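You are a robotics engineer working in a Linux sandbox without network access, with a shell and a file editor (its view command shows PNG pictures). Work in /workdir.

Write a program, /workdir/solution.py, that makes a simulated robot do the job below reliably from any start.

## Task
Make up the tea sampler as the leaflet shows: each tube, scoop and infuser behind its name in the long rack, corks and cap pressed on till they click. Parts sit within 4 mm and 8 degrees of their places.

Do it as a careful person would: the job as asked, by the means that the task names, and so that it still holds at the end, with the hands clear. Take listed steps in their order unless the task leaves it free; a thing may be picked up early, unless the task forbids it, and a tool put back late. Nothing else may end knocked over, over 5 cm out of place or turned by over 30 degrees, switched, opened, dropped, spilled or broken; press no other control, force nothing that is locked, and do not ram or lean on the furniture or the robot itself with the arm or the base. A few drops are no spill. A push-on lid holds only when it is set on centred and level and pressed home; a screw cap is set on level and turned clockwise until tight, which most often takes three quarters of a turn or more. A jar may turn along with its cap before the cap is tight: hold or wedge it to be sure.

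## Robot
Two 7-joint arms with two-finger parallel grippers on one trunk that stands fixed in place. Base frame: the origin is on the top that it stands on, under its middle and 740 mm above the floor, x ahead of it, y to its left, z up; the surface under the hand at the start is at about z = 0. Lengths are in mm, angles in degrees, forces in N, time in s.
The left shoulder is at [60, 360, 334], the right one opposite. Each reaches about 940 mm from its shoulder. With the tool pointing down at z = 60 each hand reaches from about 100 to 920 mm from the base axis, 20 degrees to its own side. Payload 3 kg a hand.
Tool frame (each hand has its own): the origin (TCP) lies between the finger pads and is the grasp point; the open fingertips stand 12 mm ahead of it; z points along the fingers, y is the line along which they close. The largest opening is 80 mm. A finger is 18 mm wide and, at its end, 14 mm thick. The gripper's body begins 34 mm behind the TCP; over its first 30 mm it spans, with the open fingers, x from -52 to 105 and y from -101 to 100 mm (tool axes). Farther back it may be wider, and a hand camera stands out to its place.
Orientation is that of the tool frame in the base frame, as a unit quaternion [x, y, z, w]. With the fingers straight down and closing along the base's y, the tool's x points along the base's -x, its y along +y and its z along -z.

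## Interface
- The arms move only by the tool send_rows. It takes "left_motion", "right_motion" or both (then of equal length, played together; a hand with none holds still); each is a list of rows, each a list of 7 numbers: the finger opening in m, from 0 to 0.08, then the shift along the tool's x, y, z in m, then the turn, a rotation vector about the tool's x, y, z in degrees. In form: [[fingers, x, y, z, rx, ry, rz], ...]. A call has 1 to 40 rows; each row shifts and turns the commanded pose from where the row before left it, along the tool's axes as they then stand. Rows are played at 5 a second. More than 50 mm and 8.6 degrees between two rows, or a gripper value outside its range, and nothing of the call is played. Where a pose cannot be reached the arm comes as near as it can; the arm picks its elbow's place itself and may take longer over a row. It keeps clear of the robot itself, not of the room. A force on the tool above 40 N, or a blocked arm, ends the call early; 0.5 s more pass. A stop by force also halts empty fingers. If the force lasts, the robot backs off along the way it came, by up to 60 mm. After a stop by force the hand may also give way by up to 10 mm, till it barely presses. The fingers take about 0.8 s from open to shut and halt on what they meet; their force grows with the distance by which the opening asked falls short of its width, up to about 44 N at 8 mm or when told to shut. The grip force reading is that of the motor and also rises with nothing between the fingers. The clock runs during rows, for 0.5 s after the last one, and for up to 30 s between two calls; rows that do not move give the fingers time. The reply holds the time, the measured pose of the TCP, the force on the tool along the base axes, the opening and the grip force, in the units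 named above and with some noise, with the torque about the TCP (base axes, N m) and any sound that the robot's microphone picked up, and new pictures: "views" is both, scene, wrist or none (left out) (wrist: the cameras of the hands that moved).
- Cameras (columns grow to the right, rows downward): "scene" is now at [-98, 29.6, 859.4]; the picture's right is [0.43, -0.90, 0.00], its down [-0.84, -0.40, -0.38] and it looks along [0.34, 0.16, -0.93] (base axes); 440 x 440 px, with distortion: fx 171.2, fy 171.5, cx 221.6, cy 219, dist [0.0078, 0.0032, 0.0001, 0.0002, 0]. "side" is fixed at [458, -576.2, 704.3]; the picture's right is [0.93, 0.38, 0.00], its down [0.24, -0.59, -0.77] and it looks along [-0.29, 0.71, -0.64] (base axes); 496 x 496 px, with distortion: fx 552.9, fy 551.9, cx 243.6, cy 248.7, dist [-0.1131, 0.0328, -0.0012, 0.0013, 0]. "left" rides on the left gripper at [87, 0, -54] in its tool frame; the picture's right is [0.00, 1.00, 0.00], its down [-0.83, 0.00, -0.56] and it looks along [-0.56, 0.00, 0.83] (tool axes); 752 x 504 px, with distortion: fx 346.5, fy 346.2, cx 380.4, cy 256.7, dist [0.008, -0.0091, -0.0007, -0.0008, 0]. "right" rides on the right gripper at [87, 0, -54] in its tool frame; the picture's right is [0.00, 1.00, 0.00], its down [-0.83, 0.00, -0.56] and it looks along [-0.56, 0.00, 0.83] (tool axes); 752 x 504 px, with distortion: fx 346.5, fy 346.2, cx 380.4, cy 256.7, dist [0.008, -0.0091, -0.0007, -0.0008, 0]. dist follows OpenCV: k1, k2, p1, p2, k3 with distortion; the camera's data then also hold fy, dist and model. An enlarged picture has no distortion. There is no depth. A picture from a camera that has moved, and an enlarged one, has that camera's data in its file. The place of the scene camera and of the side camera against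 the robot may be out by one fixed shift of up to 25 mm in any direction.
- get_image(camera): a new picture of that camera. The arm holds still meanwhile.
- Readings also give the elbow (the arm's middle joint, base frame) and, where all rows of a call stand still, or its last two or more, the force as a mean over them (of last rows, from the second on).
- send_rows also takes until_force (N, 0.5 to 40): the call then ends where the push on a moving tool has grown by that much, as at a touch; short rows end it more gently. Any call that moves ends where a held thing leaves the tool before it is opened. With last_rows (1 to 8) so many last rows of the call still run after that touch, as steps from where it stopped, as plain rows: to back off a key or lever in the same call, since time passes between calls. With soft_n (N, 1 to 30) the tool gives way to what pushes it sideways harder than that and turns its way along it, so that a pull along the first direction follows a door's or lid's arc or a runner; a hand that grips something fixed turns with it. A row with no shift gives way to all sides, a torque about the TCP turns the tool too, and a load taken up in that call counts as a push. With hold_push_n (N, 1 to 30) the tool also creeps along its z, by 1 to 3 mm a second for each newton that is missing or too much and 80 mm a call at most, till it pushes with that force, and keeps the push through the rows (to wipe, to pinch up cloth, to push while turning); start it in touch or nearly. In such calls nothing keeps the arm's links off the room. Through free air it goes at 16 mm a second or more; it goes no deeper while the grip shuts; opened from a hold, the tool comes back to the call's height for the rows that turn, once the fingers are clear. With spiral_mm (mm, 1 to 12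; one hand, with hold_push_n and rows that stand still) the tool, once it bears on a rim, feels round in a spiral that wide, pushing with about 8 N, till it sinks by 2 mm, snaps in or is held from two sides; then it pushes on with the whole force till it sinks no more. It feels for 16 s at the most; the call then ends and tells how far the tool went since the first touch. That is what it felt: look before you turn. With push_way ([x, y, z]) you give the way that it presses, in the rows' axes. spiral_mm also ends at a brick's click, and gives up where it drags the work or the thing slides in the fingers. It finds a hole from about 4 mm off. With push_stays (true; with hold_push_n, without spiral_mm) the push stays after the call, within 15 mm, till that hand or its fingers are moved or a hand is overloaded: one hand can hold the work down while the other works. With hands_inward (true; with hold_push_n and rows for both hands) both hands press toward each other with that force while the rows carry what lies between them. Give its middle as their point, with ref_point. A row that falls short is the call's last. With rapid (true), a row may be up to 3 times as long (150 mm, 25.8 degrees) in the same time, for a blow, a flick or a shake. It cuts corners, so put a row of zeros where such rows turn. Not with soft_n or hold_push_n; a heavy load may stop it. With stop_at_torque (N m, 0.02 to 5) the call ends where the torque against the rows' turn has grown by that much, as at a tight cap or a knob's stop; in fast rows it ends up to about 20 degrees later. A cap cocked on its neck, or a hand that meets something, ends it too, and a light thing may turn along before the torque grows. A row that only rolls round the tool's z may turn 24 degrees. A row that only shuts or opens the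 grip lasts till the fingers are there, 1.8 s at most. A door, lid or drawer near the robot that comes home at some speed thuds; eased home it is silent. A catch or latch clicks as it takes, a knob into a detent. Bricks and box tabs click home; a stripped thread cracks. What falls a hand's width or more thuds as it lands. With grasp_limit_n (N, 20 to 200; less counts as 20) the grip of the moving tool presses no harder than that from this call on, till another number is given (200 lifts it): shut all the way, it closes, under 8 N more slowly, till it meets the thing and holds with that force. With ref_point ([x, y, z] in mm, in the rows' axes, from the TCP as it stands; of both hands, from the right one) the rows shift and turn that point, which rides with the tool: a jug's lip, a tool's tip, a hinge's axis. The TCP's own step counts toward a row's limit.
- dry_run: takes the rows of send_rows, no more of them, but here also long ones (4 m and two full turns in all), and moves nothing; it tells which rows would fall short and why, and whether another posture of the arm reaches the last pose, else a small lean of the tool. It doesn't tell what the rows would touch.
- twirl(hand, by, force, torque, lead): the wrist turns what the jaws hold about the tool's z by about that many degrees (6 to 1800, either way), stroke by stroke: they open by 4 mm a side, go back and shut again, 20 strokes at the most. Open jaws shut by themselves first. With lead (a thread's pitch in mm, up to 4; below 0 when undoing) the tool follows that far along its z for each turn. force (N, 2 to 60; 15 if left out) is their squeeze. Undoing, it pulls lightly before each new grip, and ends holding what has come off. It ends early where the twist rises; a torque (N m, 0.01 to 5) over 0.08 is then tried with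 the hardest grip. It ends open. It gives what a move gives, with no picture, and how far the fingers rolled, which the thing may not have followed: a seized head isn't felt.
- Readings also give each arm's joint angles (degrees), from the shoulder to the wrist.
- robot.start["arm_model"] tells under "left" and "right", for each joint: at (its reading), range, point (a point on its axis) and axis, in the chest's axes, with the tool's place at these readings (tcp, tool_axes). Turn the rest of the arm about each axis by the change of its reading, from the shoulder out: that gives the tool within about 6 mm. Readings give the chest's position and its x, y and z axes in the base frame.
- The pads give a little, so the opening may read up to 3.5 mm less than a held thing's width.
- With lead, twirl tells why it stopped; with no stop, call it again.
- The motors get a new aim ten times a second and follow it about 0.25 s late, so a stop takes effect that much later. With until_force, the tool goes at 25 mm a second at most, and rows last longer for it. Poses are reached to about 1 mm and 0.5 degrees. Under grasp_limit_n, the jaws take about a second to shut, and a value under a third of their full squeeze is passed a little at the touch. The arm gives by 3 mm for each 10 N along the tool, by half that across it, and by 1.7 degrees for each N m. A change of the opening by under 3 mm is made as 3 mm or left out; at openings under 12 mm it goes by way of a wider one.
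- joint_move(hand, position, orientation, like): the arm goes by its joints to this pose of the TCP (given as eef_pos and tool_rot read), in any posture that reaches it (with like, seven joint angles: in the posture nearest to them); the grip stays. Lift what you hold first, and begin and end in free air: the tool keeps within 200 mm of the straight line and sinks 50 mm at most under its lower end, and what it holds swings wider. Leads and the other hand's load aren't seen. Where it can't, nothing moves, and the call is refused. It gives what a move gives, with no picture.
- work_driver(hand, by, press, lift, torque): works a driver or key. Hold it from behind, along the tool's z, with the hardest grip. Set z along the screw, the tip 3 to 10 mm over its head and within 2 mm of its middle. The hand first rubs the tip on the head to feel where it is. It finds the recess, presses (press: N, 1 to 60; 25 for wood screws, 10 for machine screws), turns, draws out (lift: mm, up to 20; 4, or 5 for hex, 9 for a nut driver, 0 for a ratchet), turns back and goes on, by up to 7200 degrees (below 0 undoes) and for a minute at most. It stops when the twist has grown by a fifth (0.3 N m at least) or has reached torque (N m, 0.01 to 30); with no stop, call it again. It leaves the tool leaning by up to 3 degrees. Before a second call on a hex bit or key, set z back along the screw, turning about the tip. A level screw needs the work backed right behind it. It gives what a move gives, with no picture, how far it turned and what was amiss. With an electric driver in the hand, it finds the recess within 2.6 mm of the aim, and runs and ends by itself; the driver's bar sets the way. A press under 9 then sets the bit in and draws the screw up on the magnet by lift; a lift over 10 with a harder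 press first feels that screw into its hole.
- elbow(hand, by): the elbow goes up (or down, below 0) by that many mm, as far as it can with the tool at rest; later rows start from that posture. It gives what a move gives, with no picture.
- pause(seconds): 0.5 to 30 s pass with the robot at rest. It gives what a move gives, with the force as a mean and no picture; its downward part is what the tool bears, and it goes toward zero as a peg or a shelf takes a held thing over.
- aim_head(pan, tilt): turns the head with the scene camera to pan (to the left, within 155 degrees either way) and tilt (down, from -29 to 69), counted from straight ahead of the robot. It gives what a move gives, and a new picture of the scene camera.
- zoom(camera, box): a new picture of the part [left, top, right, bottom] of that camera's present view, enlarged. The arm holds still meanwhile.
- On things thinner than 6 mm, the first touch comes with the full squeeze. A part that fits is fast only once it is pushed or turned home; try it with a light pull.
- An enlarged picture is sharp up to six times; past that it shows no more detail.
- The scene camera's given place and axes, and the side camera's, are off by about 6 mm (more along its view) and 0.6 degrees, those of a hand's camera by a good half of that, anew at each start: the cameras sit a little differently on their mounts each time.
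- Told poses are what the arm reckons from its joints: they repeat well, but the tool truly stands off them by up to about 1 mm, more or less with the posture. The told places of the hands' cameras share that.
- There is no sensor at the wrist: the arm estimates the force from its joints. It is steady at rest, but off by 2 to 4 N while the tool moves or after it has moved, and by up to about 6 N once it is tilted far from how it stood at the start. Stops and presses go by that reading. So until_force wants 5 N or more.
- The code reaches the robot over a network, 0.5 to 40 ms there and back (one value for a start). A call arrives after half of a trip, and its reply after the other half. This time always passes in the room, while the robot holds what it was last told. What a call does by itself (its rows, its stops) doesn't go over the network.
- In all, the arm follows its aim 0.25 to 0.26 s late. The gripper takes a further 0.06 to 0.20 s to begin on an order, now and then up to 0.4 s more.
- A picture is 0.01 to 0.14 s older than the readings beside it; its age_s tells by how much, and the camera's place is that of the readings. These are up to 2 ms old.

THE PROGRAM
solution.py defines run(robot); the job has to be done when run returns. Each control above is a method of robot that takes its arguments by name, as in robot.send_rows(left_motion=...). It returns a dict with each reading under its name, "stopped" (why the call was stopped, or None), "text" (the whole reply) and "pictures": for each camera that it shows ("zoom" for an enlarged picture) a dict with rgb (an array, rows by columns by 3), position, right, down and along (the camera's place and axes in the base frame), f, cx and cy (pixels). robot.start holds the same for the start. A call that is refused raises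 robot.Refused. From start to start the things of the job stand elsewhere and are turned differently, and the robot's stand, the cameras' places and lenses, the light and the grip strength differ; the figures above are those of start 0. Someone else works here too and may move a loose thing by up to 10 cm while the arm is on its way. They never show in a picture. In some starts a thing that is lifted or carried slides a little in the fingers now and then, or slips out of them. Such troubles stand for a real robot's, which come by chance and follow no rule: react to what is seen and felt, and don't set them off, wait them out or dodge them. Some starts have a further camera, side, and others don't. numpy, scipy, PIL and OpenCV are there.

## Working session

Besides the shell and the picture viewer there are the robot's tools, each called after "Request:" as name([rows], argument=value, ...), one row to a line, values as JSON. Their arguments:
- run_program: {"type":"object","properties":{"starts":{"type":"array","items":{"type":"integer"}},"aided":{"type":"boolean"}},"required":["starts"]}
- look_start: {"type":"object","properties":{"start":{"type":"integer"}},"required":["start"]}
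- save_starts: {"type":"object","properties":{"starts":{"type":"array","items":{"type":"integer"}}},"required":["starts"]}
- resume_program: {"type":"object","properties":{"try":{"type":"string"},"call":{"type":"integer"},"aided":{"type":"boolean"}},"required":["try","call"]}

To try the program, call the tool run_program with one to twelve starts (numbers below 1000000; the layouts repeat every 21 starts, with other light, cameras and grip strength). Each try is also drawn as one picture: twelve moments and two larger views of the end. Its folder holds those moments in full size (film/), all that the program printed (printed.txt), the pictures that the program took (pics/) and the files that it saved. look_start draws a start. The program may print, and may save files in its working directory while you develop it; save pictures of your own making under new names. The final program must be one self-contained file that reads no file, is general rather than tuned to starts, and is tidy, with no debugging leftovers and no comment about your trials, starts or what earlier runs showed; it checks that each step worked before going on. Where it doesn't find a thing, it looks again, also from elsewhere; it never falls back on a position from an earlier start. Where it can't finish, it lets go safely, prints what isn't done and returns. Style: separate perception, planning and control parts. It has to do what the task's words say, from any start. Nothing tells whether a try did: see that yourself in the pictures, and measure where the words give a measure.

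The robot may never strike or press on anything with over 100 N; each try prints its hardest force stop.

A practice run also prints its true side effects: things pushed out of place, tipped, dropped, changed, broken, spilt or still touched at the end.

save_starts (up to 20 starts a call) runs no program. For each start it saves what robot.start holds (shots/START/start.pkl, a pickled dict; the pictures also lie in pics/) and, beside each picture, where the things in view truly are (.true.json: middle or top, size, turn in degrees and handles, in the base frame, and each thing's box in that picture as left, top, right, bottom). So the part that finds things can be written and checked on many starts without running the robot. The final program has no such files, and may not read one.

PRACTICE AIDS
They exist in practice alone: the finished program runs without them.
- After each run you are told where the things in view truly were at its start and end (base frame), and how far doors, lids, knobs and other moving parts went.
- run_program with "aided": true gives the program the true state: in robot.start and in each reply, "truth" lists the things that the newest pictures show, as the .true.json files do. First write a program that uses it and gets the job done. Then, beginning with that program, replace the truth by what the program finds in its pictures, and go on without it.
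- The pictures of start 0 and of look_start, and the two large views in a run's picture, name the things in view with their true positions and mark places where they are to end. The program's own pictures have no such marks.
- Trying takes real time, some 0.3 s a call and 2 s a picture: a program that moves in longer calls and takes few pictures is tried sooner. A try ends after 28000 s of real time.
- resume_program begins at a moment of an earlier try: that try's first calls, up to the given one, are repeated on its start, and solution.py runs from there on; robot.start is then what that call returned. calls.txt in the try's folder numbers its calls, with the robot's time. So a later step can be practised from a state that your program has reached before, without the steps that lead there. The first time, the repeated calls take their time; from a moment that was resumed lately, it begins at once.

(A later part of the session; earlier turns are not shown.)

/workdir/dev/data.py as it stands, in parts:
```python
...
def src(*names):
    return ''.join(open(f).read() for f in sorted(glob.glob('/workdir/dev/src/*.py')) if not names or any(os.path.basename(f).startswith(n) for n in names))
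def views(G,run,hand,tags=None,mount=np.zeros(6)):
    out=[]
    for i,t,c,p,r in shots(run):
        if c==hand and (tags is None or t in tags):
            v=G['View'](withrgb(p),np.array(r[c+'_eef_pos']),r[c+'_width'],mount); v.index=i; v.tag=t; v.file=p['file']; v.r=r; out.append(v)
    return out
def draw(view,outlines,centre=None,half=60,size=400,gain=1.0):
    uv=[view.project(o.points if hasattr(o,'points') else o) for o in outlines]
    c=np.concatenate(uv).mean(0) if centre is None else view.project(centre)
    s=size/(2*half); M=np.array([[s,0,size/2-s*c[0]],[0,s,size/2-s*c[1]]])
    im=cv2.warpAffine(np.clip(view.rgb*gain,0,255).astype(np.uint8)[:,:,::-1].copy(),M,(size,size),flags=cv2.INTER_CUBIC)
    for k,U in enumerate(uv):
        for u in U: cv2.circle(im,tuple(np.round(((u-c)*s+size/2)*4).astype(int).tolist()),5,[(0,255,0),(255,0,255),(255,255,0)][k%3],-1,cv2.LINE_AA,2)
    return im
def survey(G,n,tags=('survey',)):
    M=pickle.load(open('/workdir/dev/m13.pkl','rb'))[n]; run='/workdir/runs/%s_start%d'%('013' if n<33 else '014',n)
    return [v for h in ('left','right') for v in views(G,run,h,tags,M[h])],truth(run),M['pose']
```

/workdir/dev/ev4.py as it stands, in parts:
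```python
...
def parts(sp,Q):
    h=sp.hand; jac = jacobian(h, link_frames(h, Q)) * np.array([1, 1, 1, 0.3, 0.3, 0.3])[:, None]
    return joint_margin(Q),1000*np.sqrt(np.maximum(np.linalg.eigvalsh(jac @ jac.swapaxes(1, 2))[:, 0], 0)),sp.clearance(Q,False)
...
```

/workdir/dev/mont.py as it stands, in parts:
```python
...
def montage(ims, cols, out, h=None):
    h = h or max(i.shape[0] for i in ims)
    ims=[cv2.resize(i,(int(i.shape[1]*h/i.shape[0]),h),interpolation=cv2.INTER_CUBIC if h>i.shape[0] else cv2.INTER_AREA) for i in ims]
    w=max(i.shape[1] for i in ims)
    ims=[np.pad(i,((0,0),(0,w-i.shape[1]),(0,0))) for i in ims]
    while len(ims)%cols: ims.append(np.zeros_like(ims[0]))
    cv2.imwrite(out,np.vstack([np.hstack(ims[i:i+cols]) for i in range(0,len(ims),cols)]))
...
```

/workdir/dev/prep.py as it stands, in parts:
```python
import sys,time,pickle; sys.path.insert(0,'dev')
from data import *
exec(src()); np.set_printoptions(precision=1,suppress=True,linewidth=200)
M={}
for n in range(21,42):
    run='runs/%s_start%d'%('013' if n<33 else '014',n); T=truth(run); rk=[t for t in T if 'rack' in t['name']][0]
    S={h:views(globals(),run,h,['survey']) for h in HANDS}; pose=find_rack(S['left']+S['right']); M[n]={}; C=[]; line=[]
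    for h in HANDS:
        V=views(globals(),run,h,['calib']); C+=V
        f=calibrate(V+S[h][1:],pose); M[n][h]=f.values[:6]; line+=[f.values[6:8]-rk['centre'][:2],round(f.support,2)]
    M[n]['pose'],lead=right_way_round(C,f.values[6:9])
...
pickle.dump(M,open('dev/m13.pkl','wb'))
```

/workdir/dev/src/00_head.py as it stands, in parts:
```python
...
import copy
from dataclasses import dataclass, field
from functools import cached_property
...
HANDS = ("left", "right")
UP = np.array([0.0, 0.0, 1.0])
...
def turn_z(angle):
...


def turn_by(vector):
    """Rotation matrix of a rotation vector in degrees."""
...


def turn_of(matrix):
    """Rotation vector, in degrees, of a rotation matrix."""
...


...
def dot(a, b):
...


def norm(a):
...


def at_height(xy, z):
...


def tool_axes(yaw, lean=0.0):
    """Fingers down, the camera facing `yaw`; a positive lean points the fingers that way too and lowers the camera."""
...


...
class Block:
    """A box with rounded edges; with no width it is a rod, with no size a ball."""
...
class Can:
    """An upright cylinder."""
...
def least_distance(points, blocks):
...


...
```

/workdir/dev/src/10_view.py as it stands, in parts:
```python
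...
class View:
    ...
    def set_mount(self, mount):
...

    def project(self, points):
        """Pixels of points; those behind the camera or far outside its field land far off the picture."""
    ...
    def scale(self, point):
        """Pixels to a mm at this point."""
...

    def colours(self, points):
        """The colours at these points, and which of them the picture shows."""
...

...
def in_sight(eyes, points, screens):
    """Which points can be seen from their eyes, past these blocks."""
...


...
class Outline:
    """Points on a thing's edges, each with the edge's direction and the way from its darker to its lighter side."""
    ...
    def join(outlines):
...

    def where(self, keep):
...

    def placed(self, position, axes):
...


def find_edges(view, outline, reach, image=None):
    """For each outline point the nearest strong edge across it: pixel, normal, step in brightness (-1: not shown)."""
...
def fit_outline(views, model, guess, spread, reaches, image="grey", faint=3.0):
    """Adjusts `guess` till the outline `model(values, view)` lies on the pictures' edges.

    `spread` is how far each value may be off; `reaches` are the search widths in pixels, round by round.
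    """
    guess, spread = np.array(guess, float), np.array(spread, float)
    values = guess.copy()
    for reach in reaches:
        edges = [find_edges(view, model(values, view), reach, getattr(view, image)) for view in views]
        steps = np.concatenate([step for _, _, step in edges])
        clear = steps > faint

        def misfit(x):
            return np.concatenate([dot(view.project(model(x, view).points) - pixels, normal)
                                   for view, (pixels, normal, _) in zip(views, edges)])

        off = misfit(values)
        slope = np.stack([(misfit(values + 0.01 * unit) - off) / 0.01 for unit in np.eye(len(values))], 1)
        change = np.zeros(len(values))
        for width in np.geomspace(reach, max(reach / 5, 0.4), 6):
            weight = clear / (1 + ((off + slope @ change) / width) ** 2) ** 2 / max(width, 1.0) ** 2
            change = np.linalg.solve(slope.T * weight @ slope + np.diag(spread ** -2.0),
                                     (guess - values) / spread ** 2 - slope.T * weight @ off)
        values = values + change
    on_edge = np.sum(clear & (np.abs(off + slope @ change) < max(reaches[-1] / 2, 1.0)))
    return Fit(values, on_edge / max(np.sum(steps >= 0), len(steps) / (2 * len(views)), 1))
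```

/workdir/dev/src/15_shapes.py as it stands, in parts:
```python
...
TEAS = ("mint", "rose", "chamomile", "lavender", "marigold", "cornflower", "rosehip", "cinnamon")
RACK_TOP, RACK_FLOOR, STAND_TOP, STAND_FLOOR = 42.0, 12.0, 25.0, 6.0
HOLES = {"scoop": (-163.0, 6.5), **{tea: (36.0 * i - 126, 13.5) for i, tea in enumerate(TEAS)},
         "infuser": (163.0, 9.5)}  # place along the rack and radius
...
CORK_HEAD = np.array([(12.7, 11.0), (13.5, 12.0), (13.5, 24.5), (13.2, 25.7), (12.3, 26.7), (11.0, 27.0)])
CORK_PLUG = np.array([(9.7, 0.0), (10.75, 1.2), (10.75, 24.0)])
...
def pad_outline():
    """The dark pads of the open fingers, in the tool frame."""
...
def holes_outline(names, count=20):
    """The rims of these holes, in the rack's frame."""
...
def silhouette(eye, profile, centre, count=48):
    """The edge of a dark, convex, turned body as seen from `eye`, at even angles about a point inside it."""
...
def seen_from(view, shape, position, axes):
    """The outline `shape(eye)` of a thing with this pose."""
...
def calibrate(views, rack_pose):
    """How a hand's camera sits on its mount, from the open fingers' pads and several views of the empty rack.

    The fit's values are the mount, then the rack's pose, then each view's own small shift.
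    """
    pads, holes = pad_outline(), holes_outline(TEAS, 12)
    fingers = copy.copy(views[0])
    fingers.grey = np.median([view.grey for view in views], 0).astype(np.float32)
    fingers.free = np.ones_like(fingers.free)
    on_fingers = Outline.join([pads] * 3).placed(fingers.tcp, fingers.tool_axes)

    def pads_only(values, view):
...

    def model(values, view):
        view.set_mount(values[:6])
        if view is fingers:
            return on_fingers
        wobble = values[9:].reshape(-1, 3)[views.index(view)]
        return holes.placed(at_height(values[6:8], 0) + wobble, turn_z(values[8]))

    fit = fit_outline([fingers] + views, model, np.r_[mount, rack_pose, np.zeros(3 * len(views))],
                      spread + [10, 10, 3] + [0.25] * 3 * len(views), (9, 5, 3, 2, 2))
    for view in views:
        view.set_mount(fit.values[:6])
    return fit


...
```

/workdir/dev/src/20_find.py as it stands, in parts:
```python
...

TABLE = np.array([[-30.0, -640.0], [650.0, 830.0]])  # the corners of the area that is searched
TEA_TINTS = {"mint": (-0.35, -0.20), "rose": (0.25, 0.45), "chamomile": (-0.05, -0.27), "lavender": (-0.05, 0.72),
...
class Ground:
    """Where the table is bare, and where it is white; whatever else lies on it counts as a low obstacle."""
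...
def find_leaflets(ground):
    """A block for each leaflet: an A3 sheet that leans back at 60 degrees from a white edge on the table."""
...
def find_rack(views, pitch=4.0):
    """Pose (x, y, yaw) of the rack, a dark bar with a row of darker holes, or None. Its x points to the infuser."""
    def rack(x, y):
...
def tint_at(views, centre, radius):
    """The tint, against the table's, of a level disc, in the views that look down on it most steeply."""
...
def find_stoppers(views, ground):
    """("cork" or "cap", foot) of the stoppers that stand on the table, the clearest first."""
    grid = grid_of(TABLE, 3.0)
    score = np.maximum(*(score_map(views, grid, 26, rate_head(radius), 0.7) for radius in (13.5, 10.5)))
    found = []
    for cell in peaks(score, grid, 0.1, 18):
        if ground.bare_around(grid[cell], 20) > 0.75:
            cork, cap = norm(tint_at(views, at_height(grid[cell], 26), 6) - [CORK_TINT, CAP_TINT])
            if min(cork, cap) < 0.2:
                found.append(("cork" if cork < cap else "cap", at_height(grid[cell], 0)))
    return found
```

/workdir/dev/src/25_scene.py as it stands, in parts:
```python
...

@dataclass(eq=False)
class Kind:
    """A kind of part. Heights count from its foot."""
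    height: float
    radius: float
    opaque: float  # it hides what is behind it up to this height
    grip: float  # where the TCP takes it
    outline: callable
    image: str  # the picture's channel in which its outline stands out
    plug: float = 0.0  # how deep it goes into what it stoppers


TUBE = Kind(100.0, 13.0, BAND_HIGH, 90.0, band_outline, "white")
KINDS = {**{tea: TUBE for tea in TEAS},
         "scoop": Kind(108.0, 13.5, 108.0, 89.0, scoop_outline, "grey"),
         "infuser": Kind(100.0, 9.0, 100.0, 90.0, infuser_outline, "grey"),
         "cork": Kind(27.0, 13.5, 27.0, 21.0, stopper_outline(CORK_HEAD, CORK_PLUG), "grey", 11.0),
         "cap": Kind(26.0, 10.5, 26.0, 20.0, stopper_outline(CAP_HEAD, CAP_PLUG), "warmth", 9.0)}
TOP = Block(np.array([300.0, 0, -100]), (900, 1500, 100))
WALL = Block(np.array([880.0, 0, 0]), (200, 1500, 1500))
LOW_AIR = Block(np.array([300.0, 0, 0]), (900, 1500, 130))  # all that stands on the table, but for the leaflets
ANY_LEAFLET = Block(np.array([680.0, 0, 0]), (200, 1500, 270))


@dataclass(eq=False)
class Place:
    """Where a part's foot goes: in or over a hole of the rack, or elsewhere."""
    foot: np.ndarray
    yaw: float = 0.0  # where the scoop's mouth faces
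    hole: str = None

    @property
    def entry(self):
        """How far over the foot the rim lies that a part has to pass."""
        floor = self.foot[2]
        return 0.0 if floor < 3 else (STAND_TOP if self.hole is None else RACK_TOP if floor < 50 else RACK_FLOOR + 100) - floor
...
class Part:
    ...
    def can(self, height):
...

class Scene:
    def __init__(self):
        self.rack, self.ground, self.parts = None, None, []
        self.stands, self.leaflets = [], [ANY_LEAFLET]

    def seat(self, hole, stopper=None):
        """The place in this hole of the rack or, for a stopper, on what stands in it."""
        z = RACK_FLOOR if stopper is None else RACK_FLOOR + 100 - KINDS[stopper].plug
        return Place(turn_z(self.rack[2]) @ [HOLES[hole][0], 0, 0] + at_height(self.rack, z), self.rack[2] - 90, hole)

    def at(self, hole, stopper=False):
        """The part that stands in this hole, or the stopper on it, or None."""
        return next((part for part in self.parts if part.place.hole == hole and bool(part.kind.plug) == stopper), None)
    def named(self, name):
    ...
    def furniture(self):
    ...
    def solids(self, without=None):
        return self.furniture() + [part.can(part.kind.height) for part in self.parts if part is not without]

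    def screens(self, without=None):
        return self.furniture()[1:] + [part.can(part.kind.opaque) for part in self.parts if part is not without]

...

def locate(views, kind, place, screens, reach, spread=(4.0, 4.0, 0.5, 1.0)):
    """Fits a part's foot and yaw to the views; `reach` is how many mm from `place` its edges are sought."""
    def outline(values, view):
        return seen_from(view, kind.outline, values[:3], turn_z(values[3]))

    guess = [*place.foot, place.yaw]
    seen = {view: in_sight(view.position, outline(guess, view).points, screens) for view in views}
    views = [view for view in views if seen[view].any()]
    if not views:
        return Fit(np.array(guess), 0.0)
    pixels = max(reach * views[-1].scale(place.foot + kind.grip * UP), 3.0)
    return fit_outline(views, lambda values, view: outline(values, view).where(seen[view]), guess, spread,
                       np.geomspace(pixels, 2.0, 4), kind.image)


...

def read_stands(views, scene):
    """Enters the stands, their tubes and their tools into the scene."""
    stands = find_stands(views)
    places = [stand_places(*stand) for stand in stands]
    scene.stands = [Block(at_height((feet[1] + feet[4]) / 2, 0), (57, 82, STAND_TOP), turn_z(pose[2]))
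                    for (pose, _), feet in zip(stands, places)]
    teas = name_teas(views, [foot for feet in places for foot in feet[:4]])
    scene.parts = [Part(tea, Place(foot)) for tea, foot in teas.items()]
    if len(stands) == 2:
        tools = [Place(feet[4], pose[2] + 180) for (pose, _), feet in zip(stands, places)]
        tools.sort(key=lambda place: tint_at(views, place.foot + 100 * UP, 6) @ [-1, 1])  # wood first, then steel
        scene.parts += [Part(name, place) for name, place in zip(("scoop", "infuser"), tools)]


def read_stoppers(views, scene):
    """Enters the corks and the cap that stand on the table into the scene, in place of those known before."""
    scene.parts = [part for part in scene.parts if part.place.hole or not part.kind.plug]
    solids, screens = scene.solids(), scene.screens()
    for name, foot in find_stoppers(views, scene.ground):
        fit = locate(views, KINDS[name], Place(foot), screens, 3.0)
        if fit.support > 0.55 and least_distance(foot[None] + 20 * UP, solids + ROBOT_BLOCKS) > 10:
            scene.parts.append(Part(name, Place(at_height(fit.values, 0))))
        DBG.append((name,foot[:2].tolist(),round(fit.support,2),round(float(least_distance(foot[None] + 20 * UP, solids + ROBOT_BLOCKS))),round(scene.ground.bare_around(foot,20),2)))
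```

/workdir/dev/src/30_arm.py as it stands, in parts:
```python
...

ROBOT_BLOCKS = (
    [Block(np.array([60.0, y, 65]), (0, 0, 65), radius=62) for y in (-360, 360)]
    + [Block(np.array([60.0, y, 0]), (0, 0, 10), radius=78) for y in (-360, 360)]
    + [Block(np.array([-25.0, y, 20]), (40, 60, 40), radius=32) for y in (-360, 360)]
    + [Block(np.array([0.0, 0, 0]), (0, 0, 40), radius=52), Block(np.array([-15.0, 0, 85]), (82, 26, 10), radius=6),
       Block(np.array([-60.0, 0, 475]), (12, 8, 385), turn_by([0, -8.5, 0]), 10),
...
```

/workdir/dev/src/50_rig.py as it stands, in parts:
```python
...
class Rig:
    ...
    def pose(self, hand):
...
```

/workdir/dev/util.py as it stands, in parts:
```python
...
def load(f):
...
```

View /workdir/v/a.png

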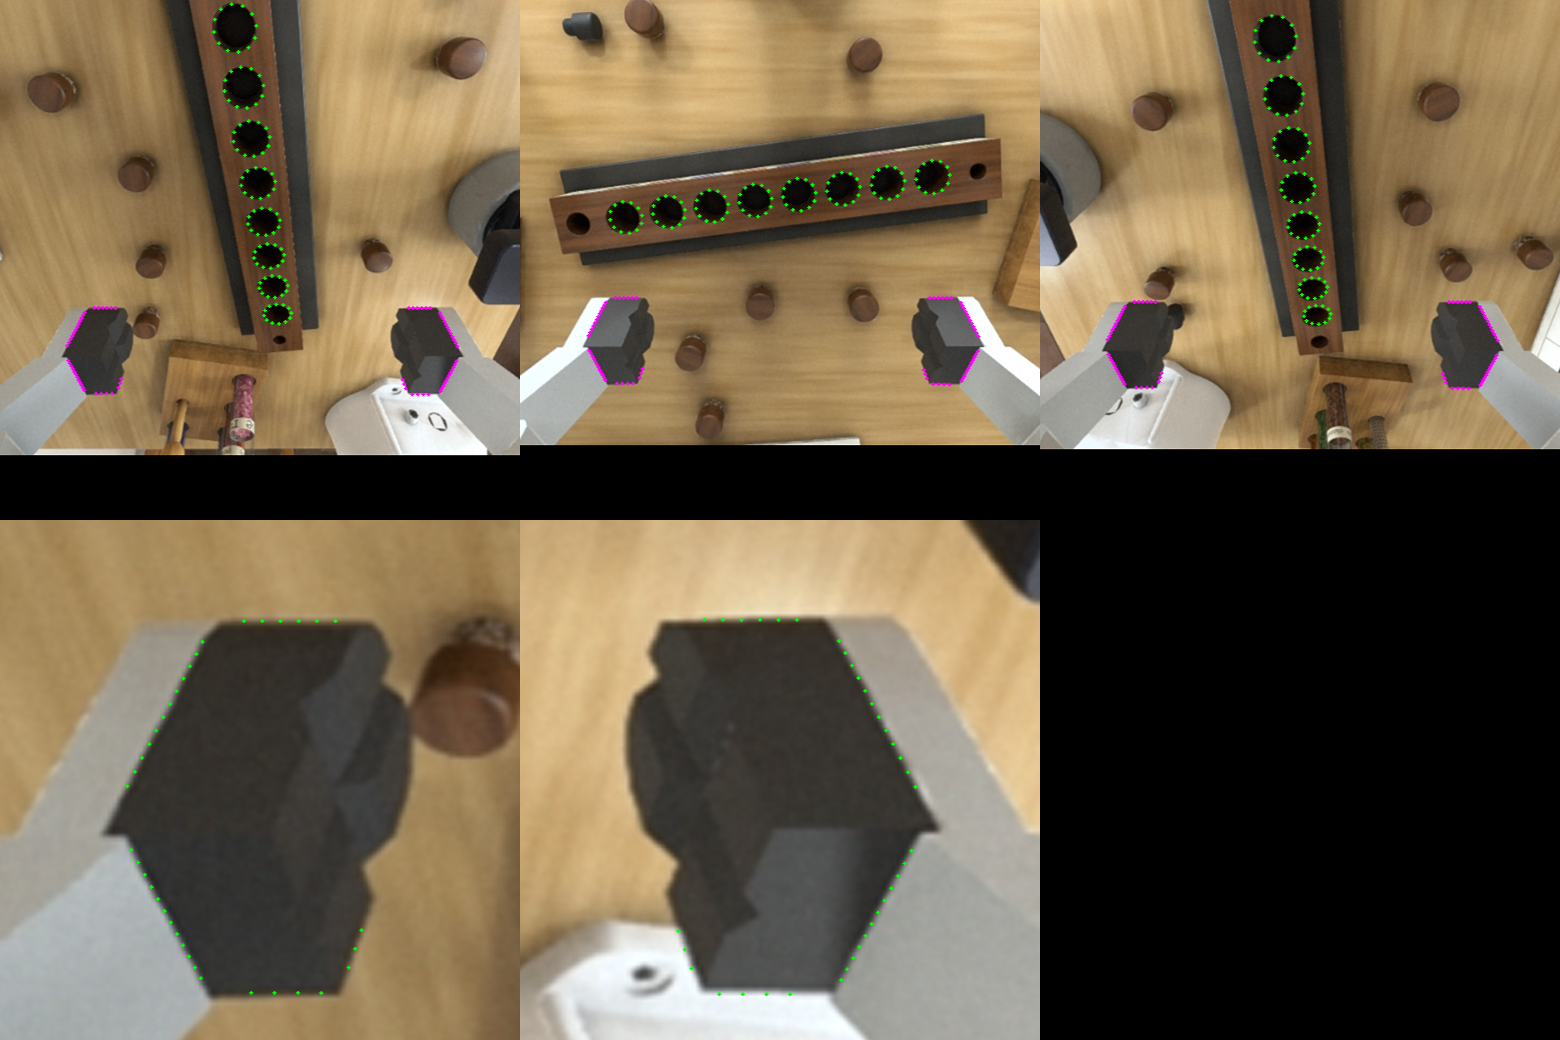

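```bash
cd /workdir && python3 - <<'EOF'
s=open('dev/src/15_shapes.py').read()
s=s.replace("(9, 5, 3, 2, 2))","(12, 9, 6, 4, 3, 2, 2))")
open('dev/src/15_shapes.py','w').write(s)
s=open('dev/src/10_view.py').read()
s=s.replace("np.geomspace(reach, max(reach / 5, 0.4), 6)","np.geomspace(reach, reach / 2.5 if reach > 2 else 0.4, 6)")
open('dev/src/10_view.py','w').write(s)
EOF
python3 dev/prep.py | awk '{printf "%s ; ", $0} END {print ""}'
```

```text
21 [-0.6 -0.3] 1.0 [-0.3 -0. ] 1.0 0.1 0.95 ; 22 [0.4 0.6] 0.99 [0.6 0.3] 0.99 -0.6 0.97 ; 23 [0. 0.] 0.99 [-0.1  0.1] 1.0 -0.5 0.93 ; 24 [0.3 0.3] 0.99 [ 0.5 -0.2] 1.0 -0.1 0.92 ; 25 [ 0.  -0.2] 1.0 [-0.2 -0.6] 1.0 0.5 0.93 ; 26 [0.2 0.1] 0.91 [ 0.  -0.2] 0.95 0.2 0.88 ; 27 [ 0.5 -0.7] 0.99 [ 0.3 -0.2] 0.99 0.1 0.91 ; 28 [ 1.2 -2. ] 0.86 [ 0. -0.] 0.99 0.4 0.43 ; 29 [0.4 0.6] 1.0 [ 0.1 -0. ] 0.99 -0.0 0.81 ; 30 [ 0.4 -0.5] 1.0 [ 0.4 -0.5] 0.98 0.3 0.96 ; 31 [0.4 0.2] 1.0 [ 0.4 -0.4] 0.98 0.4 0.83 ; 32 [1.1 0.4] 0.99 [0.  0.4] 0.99 -0.0 0.77 ; 33 [-0.6 -0.6] 0.97 [-0.9 -0.5] 0.98 0.5 0.93 ; 34 [ 0.  -0.6] 1.0 [-0.3  0.2] 1.0 0.1 0.84 ; 35 [-0.5 -0.2] 1.0 [-1.  -0.5] 0.99 -0.8 0.63 ; 36 [-0.5 -0.4] 0.99 [-0.5 -0.3] 1.0 0.1 0.93 ; 37 [-0.1 -0.5] 0.99 [-0.1 -0.6] 0.98 -0.1 0.93 ; 38 [-0.6  0.4] 1.0 [-0.5 -0. ] 0.99 -0.1 0.93 ; 39 [-0.4 -0.2] 1.0 [-0.3 -0.5] 1.0 -0.6 0.95 ; 40 [-0.7 -0.4] 1.0 [-0.5 -0.6] 0.99 0.2 0.92 ; 41 [-0.5  0.3] 0.99 [-0.4  0.2] 1.0 -0.1 0.92 ; 
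```

```bash
cd /workdir && cat > dev/an12.py <<'EOF'
import sys,time,warnings; sys.path.insert(0,'dev')
from data import *; from mont import montage
exec(src()); np.set_printoptions(precision=2,suppress=True,linewidth=200); ims=[]
run='runs/013_start28'; h='left'
S={h:views(globals(),run,h,['survey']) for h in HANDS}; pose=find_rack(S['left']+S['right'])
V=views(globals(),run,h,['calib']); 
for sub in ([0,1,2],[0,1],[0,2],[1,2]):
    f=calibrate([V[i] for i in sub]+S[h][1:],pose); print(sub,f.values[:9],f.support)
log=pickle.load(open(run+'/log.pkl','rb'))
f=calibrate(V[:2]+S[h][1:],pose)
for v in V:
    v.set_mount(f.values[:6]); r=v.r; p=r['pics'][h]
    print(v.index,r['left_eef_pos'],r['left_tool_rot'],r['left_joint angles'],p['age_s'],(np.array(p['position'])-v.told_position),turn_of(v.tool_axes.T@Rotation.from_quat(r['left_tool_rot']).as_matrix()))
    print('   before',log[v.index-1][0],log[v.index-1][2]['left_eef_pos'],log[v.index-1][2]['left_joint angles'],log[v.index-1][1].get('position'))
    print('   ',fit_outline([v],lambda x,view:holes_outline(TEAS).placed(x[:3],turn_z(x[3])),[*pose[:2],0,pose[2]],[9,9,9,3],(12,9,6,4,2)))
EOF
python3 dev/an12.py
```

```text
[0, 1, 2] [  0.05   0.89  -1.96   0.13  -0.56   0.08 229.23 -22.03 -82.66] 0.8638968481375359
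[0, 1] [  0.02   0.59  -1.79  -0.07  -0.54   0.12 230.12 -20.86 -82.87] 0.8640132669983416
[0, 2] [  0.05   0.81  -1.93   0.08  -0.56   0.1  229.28 -21.5  -82.68] 0.8772802653399668
[1, 2] [  0.25   1.11  -2.02   0.25  -0.65   0.13 228.12 -22.3  -82.93] 0.8725165562913907
36 [229.1, -74.5, 224.4] [0.707, -0.706, 0.026, 0.027] [-33.4, 29.4, 101.0, 142.3, -39.0, 46.4, -173.7] 0.086 [ 0.47 -0.3  -0.41] [-0.01 -0.03 -0.04]
   before joint_move [229.1, -74.5, 224.4] [-33.3, 29.4, 101.0, 142.3, -39.0, 46.4, -173.8] [229.170661095646, -74.48779354058883, 224.61385830209696]
    Fit(values=array([230.37, -21.52,   1.39, -82.95]), support=np.float64(0.9875))
38 [238.5, -17.5, 233.4] [0.002, 0.978, -0.001, -0.21] [-47.9, 25.3, 105.9, 141.9, -3.5, 57.6, 64.1] 0.088 [ 0.45 -0.44 -0.7 ] [ 0.07 -0.12  0.02]
   before joint_move [238.5, -17.5, 233.4] [-47.9, 25.4, 105.9, 141.9, -3.5, 57.6, 64.2] [237.9901361730243, -17.407274096370823, 233.12358254113894]
    Fit(values=array([229.92, -23.4 ,   1.74, -82.72]), support=np.float64(0.98125))
40 [229.2, 39.5, 224.5] [0.707, 0.707, 0.028, -0.026] [-62.3, 35.7, 123.2, 155.1, -37.8, 57.3, 1.7] 0.106 [ 0.38 -1.01 -0.34] [ 0.07 -0.04  0.03]
   before joint_move [229.3, 39.6, 224.5] [-62.3, 35.7, 123.2, 155.2, -37.9, 57.3, 1.5] [229.17066109564587, 39.67324534784693, 224.6138583020968]
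    Fit(values=array([228.44, -22.19,   3.21, -82.95]), support=np.float64(1.0))
```

```bash
cd /workdir && cat > dev/an12.py <<'EOF'
import sys,time,warnings; sys.path.insert(0,'dev')
from data import *; from mont import montage
exec(src()); np.set_printoptions(precision=2,suppress=True,linewidth=200); ims=[]
for n,h in ((28,'left'),(28,'right'),(26,'left'),(32,'left')):
    run='runs/013_start%d'%n
    S={k:views(globals(),run,k,['survey']) for k in HANDS}; pose=find_rack(S['left']+S['right'])
    V=views(globals(),run,h,['calib'])+S[h][1:]; print(n,h,V[0].focal,V[0].centre,V[0].dist,[v.r[h+'_width'] for v in V])
    f=calibrate(V,pose); print('  all',f.values[:9],f.support)
    H=holes_outline(TEAS,12)
    def m(x,v): v.set_mount(x[:6]); return H.placed(at_height(x[6:8],0),turn_z(x[8]))
    g=fit_outline(V,m,np.r_[np.zeros(6),pose],[9,9,9,1,1,1,10,10,3],(12,9,6,4,2,2)); print('  holes',g)
    def m2(x,v): v.set_mount(x[:6]); return pad_outline().placed(v.tcp,v.tool_axes)
    for v in V: v.free[:]=1
    for x0 in (f.values[:6],g.values[:6]):
        print('  pads',fit_outline(V,m2,x0,[9,9,9,1,1,1],(12,9,6,4,2,2),faint=6))
    for v in V[:1]:
        o=m2(f.values,v); px,nr,st=find_edges(v,o,4); print('   ',dot(px-v.project(o.points),nr).round(1)[::2])
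EOF
python3 dev/an12.py
```

```text
28 left [346.5 346.2] [380.4 256.7] [ 0.01 -0.01 -0.   -0.    0.  ] [79.9, 79.9, 79.9, 79.9, 79.9]
  all [  0.05   0.89  -1.96   0.13  -0.56   0.08 229.23 -22.03 -82.66] 0.8638968481375359
  holes Fit(values=array([  3.06,   0.31,  -0.63,   0.13,  -0.97,  -0.19, 229.3 , -22.23, -82.76]), support=np.float64(0.9225941422594143))
  pads Fit(values=array([-0.69,  1.11, -2.  ,  0.24, -0.22,  0.06]), support=np.float64(0.9972972972972973))
  pads Fit(values=array([-0.59,  1.09, -2.  ,  0.23, -0.26,  0.08]), support=np.float64(0.9972972972972973))
    [-0.1  0.1 -0.  -0.4  0.  -0.  -0.1  0.3  0.3  0.1  0.1  0.2 -0.3 -0.2 -0.2  0.5  0.7  0.2  0.2  0.1  0.2  0.1  0.5  0.2 -0.  -0.1 -0.1 -0.1 -0.1 -0.2  0.  -0.   0.3  0.4 -0.7 -0.4 -0.4]
28 right [346.5 346.2] [380.4 256.7] [ 0.01 -0.01 -0.   -0.    0.  ] [79.9, 79.9, 79.9, 79.9, 79.9]
  all [ -2.46   0.46  -5.07   0.04   0.08  -0.19 228.03 -20.02 -82.61] 0.9943019943019943
  holes Fit(values=array([ -2.01,   0.78,  -5.29,   0.09,   0.01,  -0.18, 228.03, -20.01, -82.64]), support=np.float64(0.9895833333333334))
  pads Fit(values=array([-2.52,  0.7 , -5.16,  0.18,  0.1 , -0.19]), support=np.float64(0.9918918918918919))
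  pads Fit(values=array([-2.5 ,  0.7 , -5.16,  0.18,  0.1 , -0.18]), support=np.float64(0.9918918918918919))
    [-0.4 -0.5 -0.4 -0.1 -0.1 -0.2 -0.2 -0.2 -0.2 -0.1 -0.   0.  -0.9 -0.4 -0.3 -0.2  0.  -0.3 -0.2  0.1  0.   0.   0.1 -0.  -0.   0.1  0.1  0.1  0.1 -0.1  0.  -0.3 -0.1 -0.1 -0.2 -0.1 -0.2]
26 left [346.5 346.2] [380.4 256.7] [ 0.01 -0.01 -0.   -0.    0.  ] [80.1, 80.1, 80.1, 80.1, 80.1]
  all [  0.11  -0.6    5.99  -0.15  -0.06   0.14 247.21  76.11 -86.77] 0.9116809116809117
  holes Fit(values=array([  0.15,   0.65,   5.69,   0.04,  -0.04,   0.39, 247.13,  76.2 , -87.03]), support=np.float64(0.9395833333333333))
  pads Fit(values=array([-0.03, -0.06,  5.84,  0.14, -0.02,  0.11]), support=np.float64(0.927027027027027))
  pads Fit(values=array([-0.02, -0.02,  5.82,  0.17, -0.03,  0.12]), support=np.float64(0.927027027027027))
    [-0.3  0.1 -0.6  0.  -0.1 -0.1 -0.5 -0.5 -0.2 -0.4 -0.3 -0.2  0.3  0.4  0.6 -0.2  0.   0.2  0.2  0.3  0.5  0.6  0.7  0.1  0.2  0.1  0.1  0.4  0.4  0.4  0.4  0.1  0.2  0.4 -0.5 -0.5 -0.5]
32 left [346.5 346.2] [380.4 256.7] [ 0.01 -0.01 -0.   -0.    0.  ] [80.0, 80.0, 80.0, 80.0, 80.0]
  all [ -2.07  -1.04  -3.33  -0.45  -0.08  -0.04 247.06 319.36 -92.96] 0.9871794871794872
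  holes Fit(values=array([ -2.83,  -0.46,  -3.71,  -0.34,   0.01,   0.19, 247.15, 319.47, -93.19]), support=np.float64(0.9791666666666666))
  pads Fit(values=array([-1.85, -0.86, -3.43, -0.32, -0.18, -0.02]), support=np.float64(0.972972972972973))
  pads Fit(values=array([-1.87, -0.83, -3.44, -0.31, -0.17, -0.03]), support=np.float64(0.972972972972973))
    [ 0.2  0.   0.   0.2  0.1  0.   0.8  0.7  0.5  0.4  0.2  0.4 -1.2 -1.8 -1.6  0.2  0.4 -0.3 -0.1 -0.4 -0.3 -0.3 -0.2 -0.2 -0.4  0.   0.1  0.3  0.3  0.4  0.5 -0.5 -0.2 -0.1 -0.1  0.4  0.1]
```

```bash
cd /workdir && python3 - <<'EOF'
s=open('dev/src/15_shapes.py').read()
s=s.replace('''        wobble = values[9:].reshape(-1, 3)[views.index(view)]
        return holes.placed(at_height(values[6:8], 0) + wobble, turn_z(values[8]))''','''        wobble = values[10:].reshape(-1, 3)[views.index(view)]
        return holes.placed(at_height(values[6:8], values[9]) + wobble, turn_z(values[8]))''')
s=s.replace('''np.r_[mount, rack_pose, np.zeros(3 * len(views))],
                      spread + [10, 10, 3] + [0.25] * 3 * len(views)''','''np.r_[mount, rack_pose, np.zeros(1 + 3 * len(views))],
                      spread + [10, 10, 3, 0.7] + [0.4] * 3 * len(views)''')
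s=s.replace("The fit's values are the mount, then the rack's pose, then each view's own small shift.","The fit's values are the mount, the rack's pose, and small shifts for what the arm reckons amiss.")
open('dev/src/15_shapes.py','w').write(s)

arm=open('dev/src/30_arm.py').read(); k=arm.index('ROBOT_BLOCKS = (')
rb=arm[k:].rstrip('\n'); open('dev/src/30_arm.py','w').write(arm[:k])
s=open('dev/src/25_scene.py').read()
s=s.replace('TOP = Block(',rb+'\nTOP = Block(')
i=s.index('@dataclass(eq=False)\nclass Place'); j=s.index('class Scene:')
s=s[:i]+'''@dataclass(eq=False)
class Place:
    """Where a part is, or is to go: in or over a hole of the rack, in a stand, or on the table."""
    foot: np.ndarray
    yaw: float = 0.0  # where the scoop's mouth faces, or where a lying part's top points
    hole: str = None
    depth: float = 0.0  # how far under a rim the foot is
    lying: bool = False

    @property
    def axes(self):
        return turn_z(self.yaw) @ turn_by([0, 90 * self.lying, 0])


@dataclass(eq=False)
class Part:
    name: str
    place: Place

    @property
    def kind(self):
        return KINDS[self.name]

    @property
    def middle(self):
        return self.place.foot + self.place.axes[:, 2] * self.kind.height / 2

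    def body(self, height):
        foot, axes, radius = self.place.foot, self.place.axes, self.kind.radius + 0.5
        if self.place.lying:
            return Block(foot + axes[:, 2] * height / 2, (radius, radius, height / 2), axes)
        return Can(foot, foot[2], foot[2] + height, radius)


'''+s[j:]
i=s.index('    def seat('); j=s.index('    def at(')
s=s[:i]+'''    def seat(self, hole, stopper=None):
        """The place in this hole of the rack or, for a stopper, on what stands in it."""
        rim, depth = (RACK_FLOOR + 100, KINDS[stopper].plug) if stopper else (RACK_TOP, RACK_TOP - RACK_FLOOR)
        foot = turn_z(self.rack[2]) @ [HOLES[hole][0], 0, 0] + at_height(self.rack, rim - depth)
        return Place(foot, self.rack[2] - 90, hole, depth)

'''+s[j:]
s=s.replace('part.can(','part.body(')
s=s.replace("return self.furniture()[1:] + [","return self.furniture()[1:] + ROBOT_BLOCKS + [")
i=s.index('def locate('); j=s.index('def read_stands')
s=s[:i]+'''def locate(views, kind, place, screens, reach):
    """Where a part near `place` is in the views, and the share of its outline that shows there.

    `reach` is how many mm from `place` its edges are sought.
    """
    def placed(values):
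        return replace(place, foot=values[:3], yaw=values[3])

    def outline(values, view):
        return seen_from(view, kind.outline, values[:3], placed(values).axes)

    guess = np.array([*place.foot, place.yaw])
    seen = {view: in_sight(view.position, outline(guess, view).points, screens) for view in views}
    views = [view for view in views if seen[view].any()]
    if not views:
        return place, 0.0
    pixels = max(reach * views[-1].scale(place.foot + kind.grip * UP), 3.0)
    fit = fit_outline(views, lambda values, view: outline(values, view).where(seen[view]), guess,
                      [4.0, 4.0, 0.7, 15.0 if place.lying else 1.0], np.geomspace(pixels, 2.0, 4), kind.image)
    return placed(fit.values), fit.support


def locate_rack(views, scene, hole, screens):
    """The rack's pose by the rims of this empty hole and those near it, and the share of them that shows there."""
    near = [name for name in HOLES if not scene.at(name) and abs(HOLES[name][0] - HOLES[hole][0]) < 80]
    rims = Outline.join([holes_outline([hole], 40), holes_outline(near)])
    rims.points[:, 0] -= HOLES[hole][0]
    guess = np.array([*scene.seat(hole).foot[:2], 0.0, scene.rack[2]])

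    def outline(values):
        return rims.placed(values[:3], turn_z(values[3]))

    seen = {view: in_sight(view.position, outline(guess).points, screens) for view in views}
    fit = fit_outline(views, lambda values, view: outline(values).where(seen[view]), guess, [3, 3, 0.7, 0.2], (7, 4, 2, 2))
    yaw = fit.values[3]
    return np.r_[fit.values[:2] - turn_z(yaw)[:2, 0] * HOLES[hole][0], yaw], fit.support


'''+s[j:]
s=s.replace("Part(tea, Place(foot)) for","Part(tea, Place(foot, depth=STAND_TOP - STAND_FLOOR)) for")
s=s.replace("Place(feet[4], pose[2] + 180) for","Place(feet[4], pose[2] + 180, depth=STAND_TOP - STAND_FLOOR)\n                 for")
i=s.index('def read_stoppers')
s=s[:i]+'''def settle_stopper(views, kind, spot, screens):
    """How a stopper near this spot stands or lies on the table, and the share of its outline that shows so."""
    upright = locate(views, kind, Place(at_height(spot, 0)), screens, 4.0)
    if upright[1] > 0.85:
        return upright
    guesses = [Place(at_height(spot, kind.radius) - 15 * turn_z(yaw)[:, 0], yaw, lying=True) for yaw in range(0, 360, 30)]
    lying = max((locate(views, kind, guess, screens, 5.0) for guess in guesses), key=lambda found: found[1])
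    return lying if lying[1] > upright[1] + 0.05 else upright


def read_stoppers(views, scene):
    """Enters the corks and the cap on the table into the scene, in place of those known before."""
    scene.parts = [part for part in scene.parts if part.place.hole or not part.kind.plug]
    solids, screens = scene.solids() + ROBOT_BLOCKS, scene.screens()
    for name, spot in find_stoppers(views, scene.ground):
        if least_distance(at_height(spot, 20)[None], solids) > 10:
            place, support = settle_stopper(views, KINDS[name], spot, screens)
            DBG.append((name,place.foot.round(1).tolist(),round(support,2),place.lying and round(place.yaw)))
            if support > 0.55:
                scene.parts.append(Part(name, place))


'''
open('dev/src/25_scene.py','w').write(s)
h=open('dev/src/00_head.py').read().replace('import dataclass, field','import dataclass, field, replace'); open('dev/src/00_head.py','w').write(h)
f=open('dev/src/20_find.py').read().replace('''"""("cork" or "cap", foot) of the stoppers that stand on the table, the clearest first."""''','''"""("cork" or "cap", spot) of what may be stoppers on the table, the clearest first."""''').replace('''"cap", at_height(grid[cell], 0)))''','''"cap", grid[cell]))''').replace("tint_at(views, at_height(grid[cell], 26), 6)","tint_at(views, at_height(grid[cell], 22), 5)"); open('dev/src/20_find.py','w').write(f)
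EOF
python3 dev/prep.py | awk '{printf "%s ; ", $0} END {print ""}' | cut -c1-700
cat > dev/an11.py <<'EOF'
import sys,time,warnings; sys.path.insert(0,'dev')
from data import *; from mont import montage
exec(src()); np.set_printoptions(precision=2,suppress=True,linewidth=200)
SC={}
for n in range(21+int(sys.argv[1]),42,2):
    S,T,rp=survey(globals(),n); t0=time.time(); DBG=[]
    sc=Scene(); sc.rack=rp; sc.ground=Ground(S); sc.leaflets=find_leaflets(sc.ground); read_stands(S,sc); read_stoppers(S,sc)
    tp={(t['name'].split()[0] if 'tube' in t['name'] else t['name'].split()[1]):t for t in T}
    ce=max(min(norm(p.place.foot[:2]-t['centre'][:2]) for p in sc.named('cork')) for t in T if 'cork' in t['name'])
    print(n,round(time.time()-t0),len(sc.parts),len(sc.leaflets),'err',round(max(norm(p.place.foot[:2]-tp[p.name]['centre'][:2]) for p in sc.parts[:10]),1),round(ce,1),len(sc.named('cork')),len(sc.named('cap')),[d for d in DBG if .45<d[2]<.7 or d[3]],'min',min(d[2] for d in DBG if d[2]>.55))
    pickle.dump(sc,open('dev/sc%d.pkl'%n,'wb'))
EOF
(python3 dev/an11.py 0 > /tmp/a0 & python3 dev/an11.py 1 > /tmp/a1; wait; sort /tmp/a0 /tmp/a1| sed 's/np.float64//g')
```

```text
21 [-0.6 -0.3] 1.0 [-0.3 -0. ] 1.0 0.1 0.94 ; 22 [0.3 0.6] 0.99 [0.5 0.2] 0.99 -0.6 0.98 ; 23 [-0. -0.] 0.99 [-0.1  0. ] 1.0 -0.5 0.94 ; 24 [0.3 0.3] 0.99 [ 0.5 -0.2] 1.0 -0.1 0.92 ; 25 [-0.  -0.2] 1.0 [-0.2 -0.5] 1.0 0.4 0.9 ; 26 [0.2 0.1] 0.94 [-0.1 -0.3] 0.95 0.2 0.84 ; 27 [ 0.5 -0.7] 0.99 [ 0.3 -0.2] 0.99 0.1 0.9 ; 28 [ 1.2 -2. ] 0.95 [ 0. -0.] 0.99 0.4 0.43 ; 29 [0.4 0.6] 1.0 [ 0.  -0.1] 0.99 -0.0 0.73 ; 30 [ 0.4 -0.5] 1.0 [ 0.4 -0.5] 0.98 0.2 0.96 ; 31 [0.3 0.2] 1.0 [ 0.3 -0.3] 0.99 0.4 0.8 ; 32 [1.  0.4] 0.98 [0.  0.4] 0.99 -0.0 0.77 ; 33 [-0.6 -0.6] 0.97 [-1.  -0.5] 0.98 0.4 0.91 ; 34 [-0.  -0.6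] 1.0 [-0.3  0.2] 1.0 0.1 0.84 ; 35 [-0.5 -0.2] 1.0 [-1.  -0.4] 0.99 -0.8 0.62 ; 36 [-0.6 
21 15 19 1 err 1.2 1.2 8 1 [('cap', [248.4, 629.4, 10.6], (0.43), 269), ('cork', [629.7, 604.6, 13.6], (0.24), 26)] min 0.77
22 14 19 1 err 1.2 1.1 8 1 [('cork', [341.2, 418.6, 13.4], (0.37), 84)] min 0.82
23 13 19 2 err 1.0 0.6 8 1 [] min 0.83
24 17 19 2 err 1.5 1.3 8 1 [('cork', [289.3, 99.3, 13.5], (0.36), 275), ('cork', [136.0, -362.6, 13.5], (0.32), 4)] min 0.74
25 12 19 2 err 0.8 1.1 8 1 [('cap', [85.9, 114.7, 9.8], (0.85), 98)] min 0.79
26 20 18 1 err 1.1 61.0 7 1 [('cork', [215.8, -256.7, -0.1], (0.61), False), ('cork', [92.4, 71.7, -0.2], (0.63), False), ('cork', [134.4, -26.0, -0.3], (0.63), False), ('cork', [373.2, 217.5, -0.0], (0.61), False), ('cork', [426.0, 185.7, -0.2], (0.58), False), ('cork', [347.6, 51.4, 0.1], (0.57), False), ('cork', [353.8, 160.2, -0.2], (0.55), False)] min 0.57
27 13 19 1 err 0.9 0.9 8 1 [] min 0.71
28 20 19 1 err 0.9 0.7 8 1 [('cap', [106.2, -175.3, 10.6], (0.62), 183), ('cork', [272.6, 400.6, 13.4], (0.44), 278)] min 0.62
29 11 19 1 err 1.0 0.7 8 1 [] min 0.79
30 16 19 2 err 0.6 1.4 8 1 [] min 0.72
31 20 19 1 err 1.0 1.5 8 1 [('cork', [328.5, 414.0, 13.6], (0.46), 260)] min 0.77
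32 13 19 2 err 1.1 1.1 8 1 [] min 0.73
33 19 19 2 err 1.4 1.2 8 1 [('cork', [170.9, 194.9, -0.2], (0.65), False), ('cork', [88.5, 83.6, 0.0], (0.64), False), ('cork', [30.0, -153.0, 0.3], (0.56), False), ('cork', [113.7, 22.3, 0.1], (0.62), False), ('cork', [402.4, -46.2, -0.0], (0.69), False), ('cork', [358.1, 140.6, -0.2], (0.68), False), ('cork', [413.9, 423.5, 13.5], (0.3), 260), ('cap', [426.0, 564.2, 10.5], (0.31), 295)] min 0.56
34 16 19 2 err 1.2 1.3 8 1 [('cork', [159.2, 93.5, -0.1], (0.67), False), ('cork', [391.2, 567.6, 13.5], (0.4), 176)] min 0.67
35 20 19 1 err 2.4 1.0 8 1 [('cork', [28.2, -166.2, 0.9], (0.61), False), ('cork', [415.8, -97.1, -0.1], (0.69), False)] min 0.61
36 11 19 2 err 1.0 0.5 8 1 [('cap', [103.9, 9.5, 10.5], (0.96), 31), ('cap', [403.4, 655.7, 10.5], (0.13), -10)] min 0.79
37 19 19 2 err 1.1 1.7 8 1 [('cork', [124.5, 167.2, -0.2], (0.69), False), ('cork', [395.6, 113.6, -0.0], (0.68), False), ('cork', [357.9, 566.4, -0.1], (0.64), False), ('cap', [157.5, 8.0, 10.4], (0.94), 282), ('cap', [185.1, 633.9, 10.5], (0.28), -6)] min 0.64
38 9 19 1 err 1.0 1.0 8 1 [] min 0.78
39 14 19 2 err 0.7 0.9 8 1 [('cork', [183.3, 57.2, -0.1], (0.69), False)] min 0.69
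40 13 19 1 err 0.8 0.7 8 1 [('cork', [347.4, 405.4, 13.6], (0.49), 182)] min 0.74
41 21 19 1 err 1.5 1.1 8 1 [('cork', [487.7, 358.9, 13.5], (0.35), 293), ('cork', [462.1, 442.2, 13.4], (0.28), 62), ('cork', [499.6, 430.6, 13.5], (0.29), 253)] min 0.7
```

```bash
cd /workdir && sed -i 's/TABLE = np.array(\[\[-30.0, -640.0\]/TABLE = np.array([[-30.0, -800.0]/' dev/src/20_find.py && cat > dev/an13.py <<'EOF'
import sys,time,warnings; sys.path.insert(0,'dev')
from data import *; from mont import montage
exec(src()); np.set_printoptions(precision=2,suppress=True,linewidth=200)
CH={'grey':lambda c:c.mean(2),'G':lambda c:c[...,1],'G-.5R':lambda c:2*(c[...,1]-.5*c[...,0]),'logG':lambda c:100*np.log(c[...,1]+10),
 'log.6':lambda c:200*(np.log(c[...,1]+10)-.6*np.log(c[...,0]+10)),'log.8':lambda c:250*(np.log(c[...,1]+10)-.8*np.log(c[...,0]+10)),'logy':lambda c:150*(1.5*np.log(c[...,1]+10)-.7*np.log(c[...,0]+10)-.4*np.log(c[...,2]+10))}
def head_only(eye):
    c=17*UP; w,n=silhouette(eye,CORK_HEAD,c),silhouette(eye,CORK_PLUG,c); return w.where(norm(n.points-c)<norm(w.points-c)-1)
R={}
for n in (21,26,33,35,37,31,28):
    S,T,rp=survey(globals(),n); C,_,_=survey(globals(),n,('calib',))
    for ch,f in CH.items():
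        for v in S+C: v.x=f(v.rgb).astype(np.float32)
        for t in T:
            if 'cork' in t['name']:
                p=at_height(t['centre'],0)
                for tag,V in (('far',S),)+tuple(('near',[v]) for v in C if v.colours(p[None])[1][0] and norm((v.position-p)[:2])<220):
                    O={v:seen_from(v,head_only,np.zeros(3)+p,np.eye(3)) for v in V}
                    ft=fit_outline(V,lambda x,v:O[v].placed(at_height(x,0),np.eye(3)),[2,-1],[4,4],(5,3,2,2),'x')
                    R.setdefault((tag,ch),[]).append((ft.support,norm(ft.values)))
for k in sorted(R): a=np.array(R[k]); print(k,len(a),np.percentile(a[:,0],[0,5,25,50]),np.percentile(a[:,1],[50,75,95,100]))
EOF
python3 dev/an13.py
```

```text
('far', 'G') 35 [0.64 0.69 0.78 0.87] [0.72 0.86 1.64 1.82]
('far', 'G-.5R') 35 [0.7  0.73 0.8  0.87] [0.74 0.86 1.59 1.78]
('far', 'grey') 35 [0.63 0.67 0.76 0.87] [0.69 0.89 1.66 1.84]
('far', 'log.6') 35 [0.66 0.67 0.74 0.8 ] [0.79 1.08 2.19 2.27]
('far', 'log.8') 35 [0.64 0.66 0.75 0.81] [0.82 1.14 2.21 2.29]
('far', 'logG') 35 [0.64 0.67 0.73 0.81] [0.76 0.94 2.15 2.26]
('far', 'logy') 35 [0.65 0.68 0.73 0.8 ] [0.83 1.11 2.24 2.27]
('near', 'G') 89 [0.57 0.61 0.74 0.83] [0.92 1.28 3.02 4.43]
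('near', 'G-.5R') 89 [0.57 0.64 0.74 0.83] [0.93 1.24 2.96 4.36]
('near', 'grey') 89 [0.54 0.6  0.7  0.8 ] [0.93 1.28 3.01 4.42]
('near', 'log.6') 89 [0.49 0.57 0.66 0.77] [1.06 1.37 2.99 4.26]
('near', 'log.8') 89 [0.51 0.55 0.66 0.74] [1.09 1.55 3.08 4.21]
('near', 'logG') 89 [0.54 0.58 0.66 0.77] [1.   1.41 2.98 4.34]
('near', 'logy') 89 [0.51 0.57 0.67 0.77] [0.97 1.42 2.91 4.32]
```

```bash
cd /workdir && cat > dev/an13.py <<'EOF'
import sys,time,warnings; sys.path.insert(0,'dev')
from data import *; from mont import montage
exec(src()); np.set_printoptions(precision=2,suppress=True,linewidth=200)
def head_only(eye):
    c=17*UP; w,n=silhouette(eye,CORK_HEAD,c),silhouette(eye,CORK_PLUG,c); return w.where(norm(n.points-c)<norm(w.points-c)-1)
R=[]
for n in (21,26,33,35,37,31):
    C,T,_=survey(globals(),n,('calib',))
    for v in C: v.x=2*(v.rgb[...,1]-.5*v.rgb[...,0])
    for t in T:
        if 'cork' in t['name']:
            p=at_height(t['centre'],0)
            for v in C:
              if v.colours(p[None])[1][0] and norm((v.position-p)[:2])<220:
                O=seen_from(v,head_only,p,np.eye(3))
                ft=fit_outline([v],lambda x,v:O.placed(at_height(x,0),np.eye(3)),[2,-1],[4,4],(5,3,2,2),'x')
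                R.append((norm(ft.values),ft.support,n,draw(v,[O.placed(at_height(ft.values,0),np.eye(3))],half=40,size=250,gain=1.3)))
R.sort(key=lambda r:-r[0]); A=R[:6]; R.sort(key=lambda r:r[1]); A+=R[:6]+R[40:46]
print([(round(a[0],1),round(a[1],2),a[2]) for a in A]); montage([a[3] for a in A],6,'v/a.png')
EOF
python3 dev/an13.py | sed 's/np.float64//g'
```

```text
[((2.7), (0.65), 37), ((2.6), (0.78), 37), ((2.2), (0.69), 33), ((2.0), (0.86), 35), ((1.7), (0.86), 37), ((1.7), (0.63), 33), ((0.6), (0.57), 35), ((0.2), (0.57), 33), ((1.0), (0.62), 35), ((1.7), (0.63), 33), ((0.8), (0.63), 33), ((2.7), (0.65), 37), ((0.8), (0.81), 37), ((1.1), (0.83), 26), ((0.7), (0.83), 33), ((0.7), (0.83), 21), ((2.0), (0.86), 35), ((1.7), (0.86), 37)]
```

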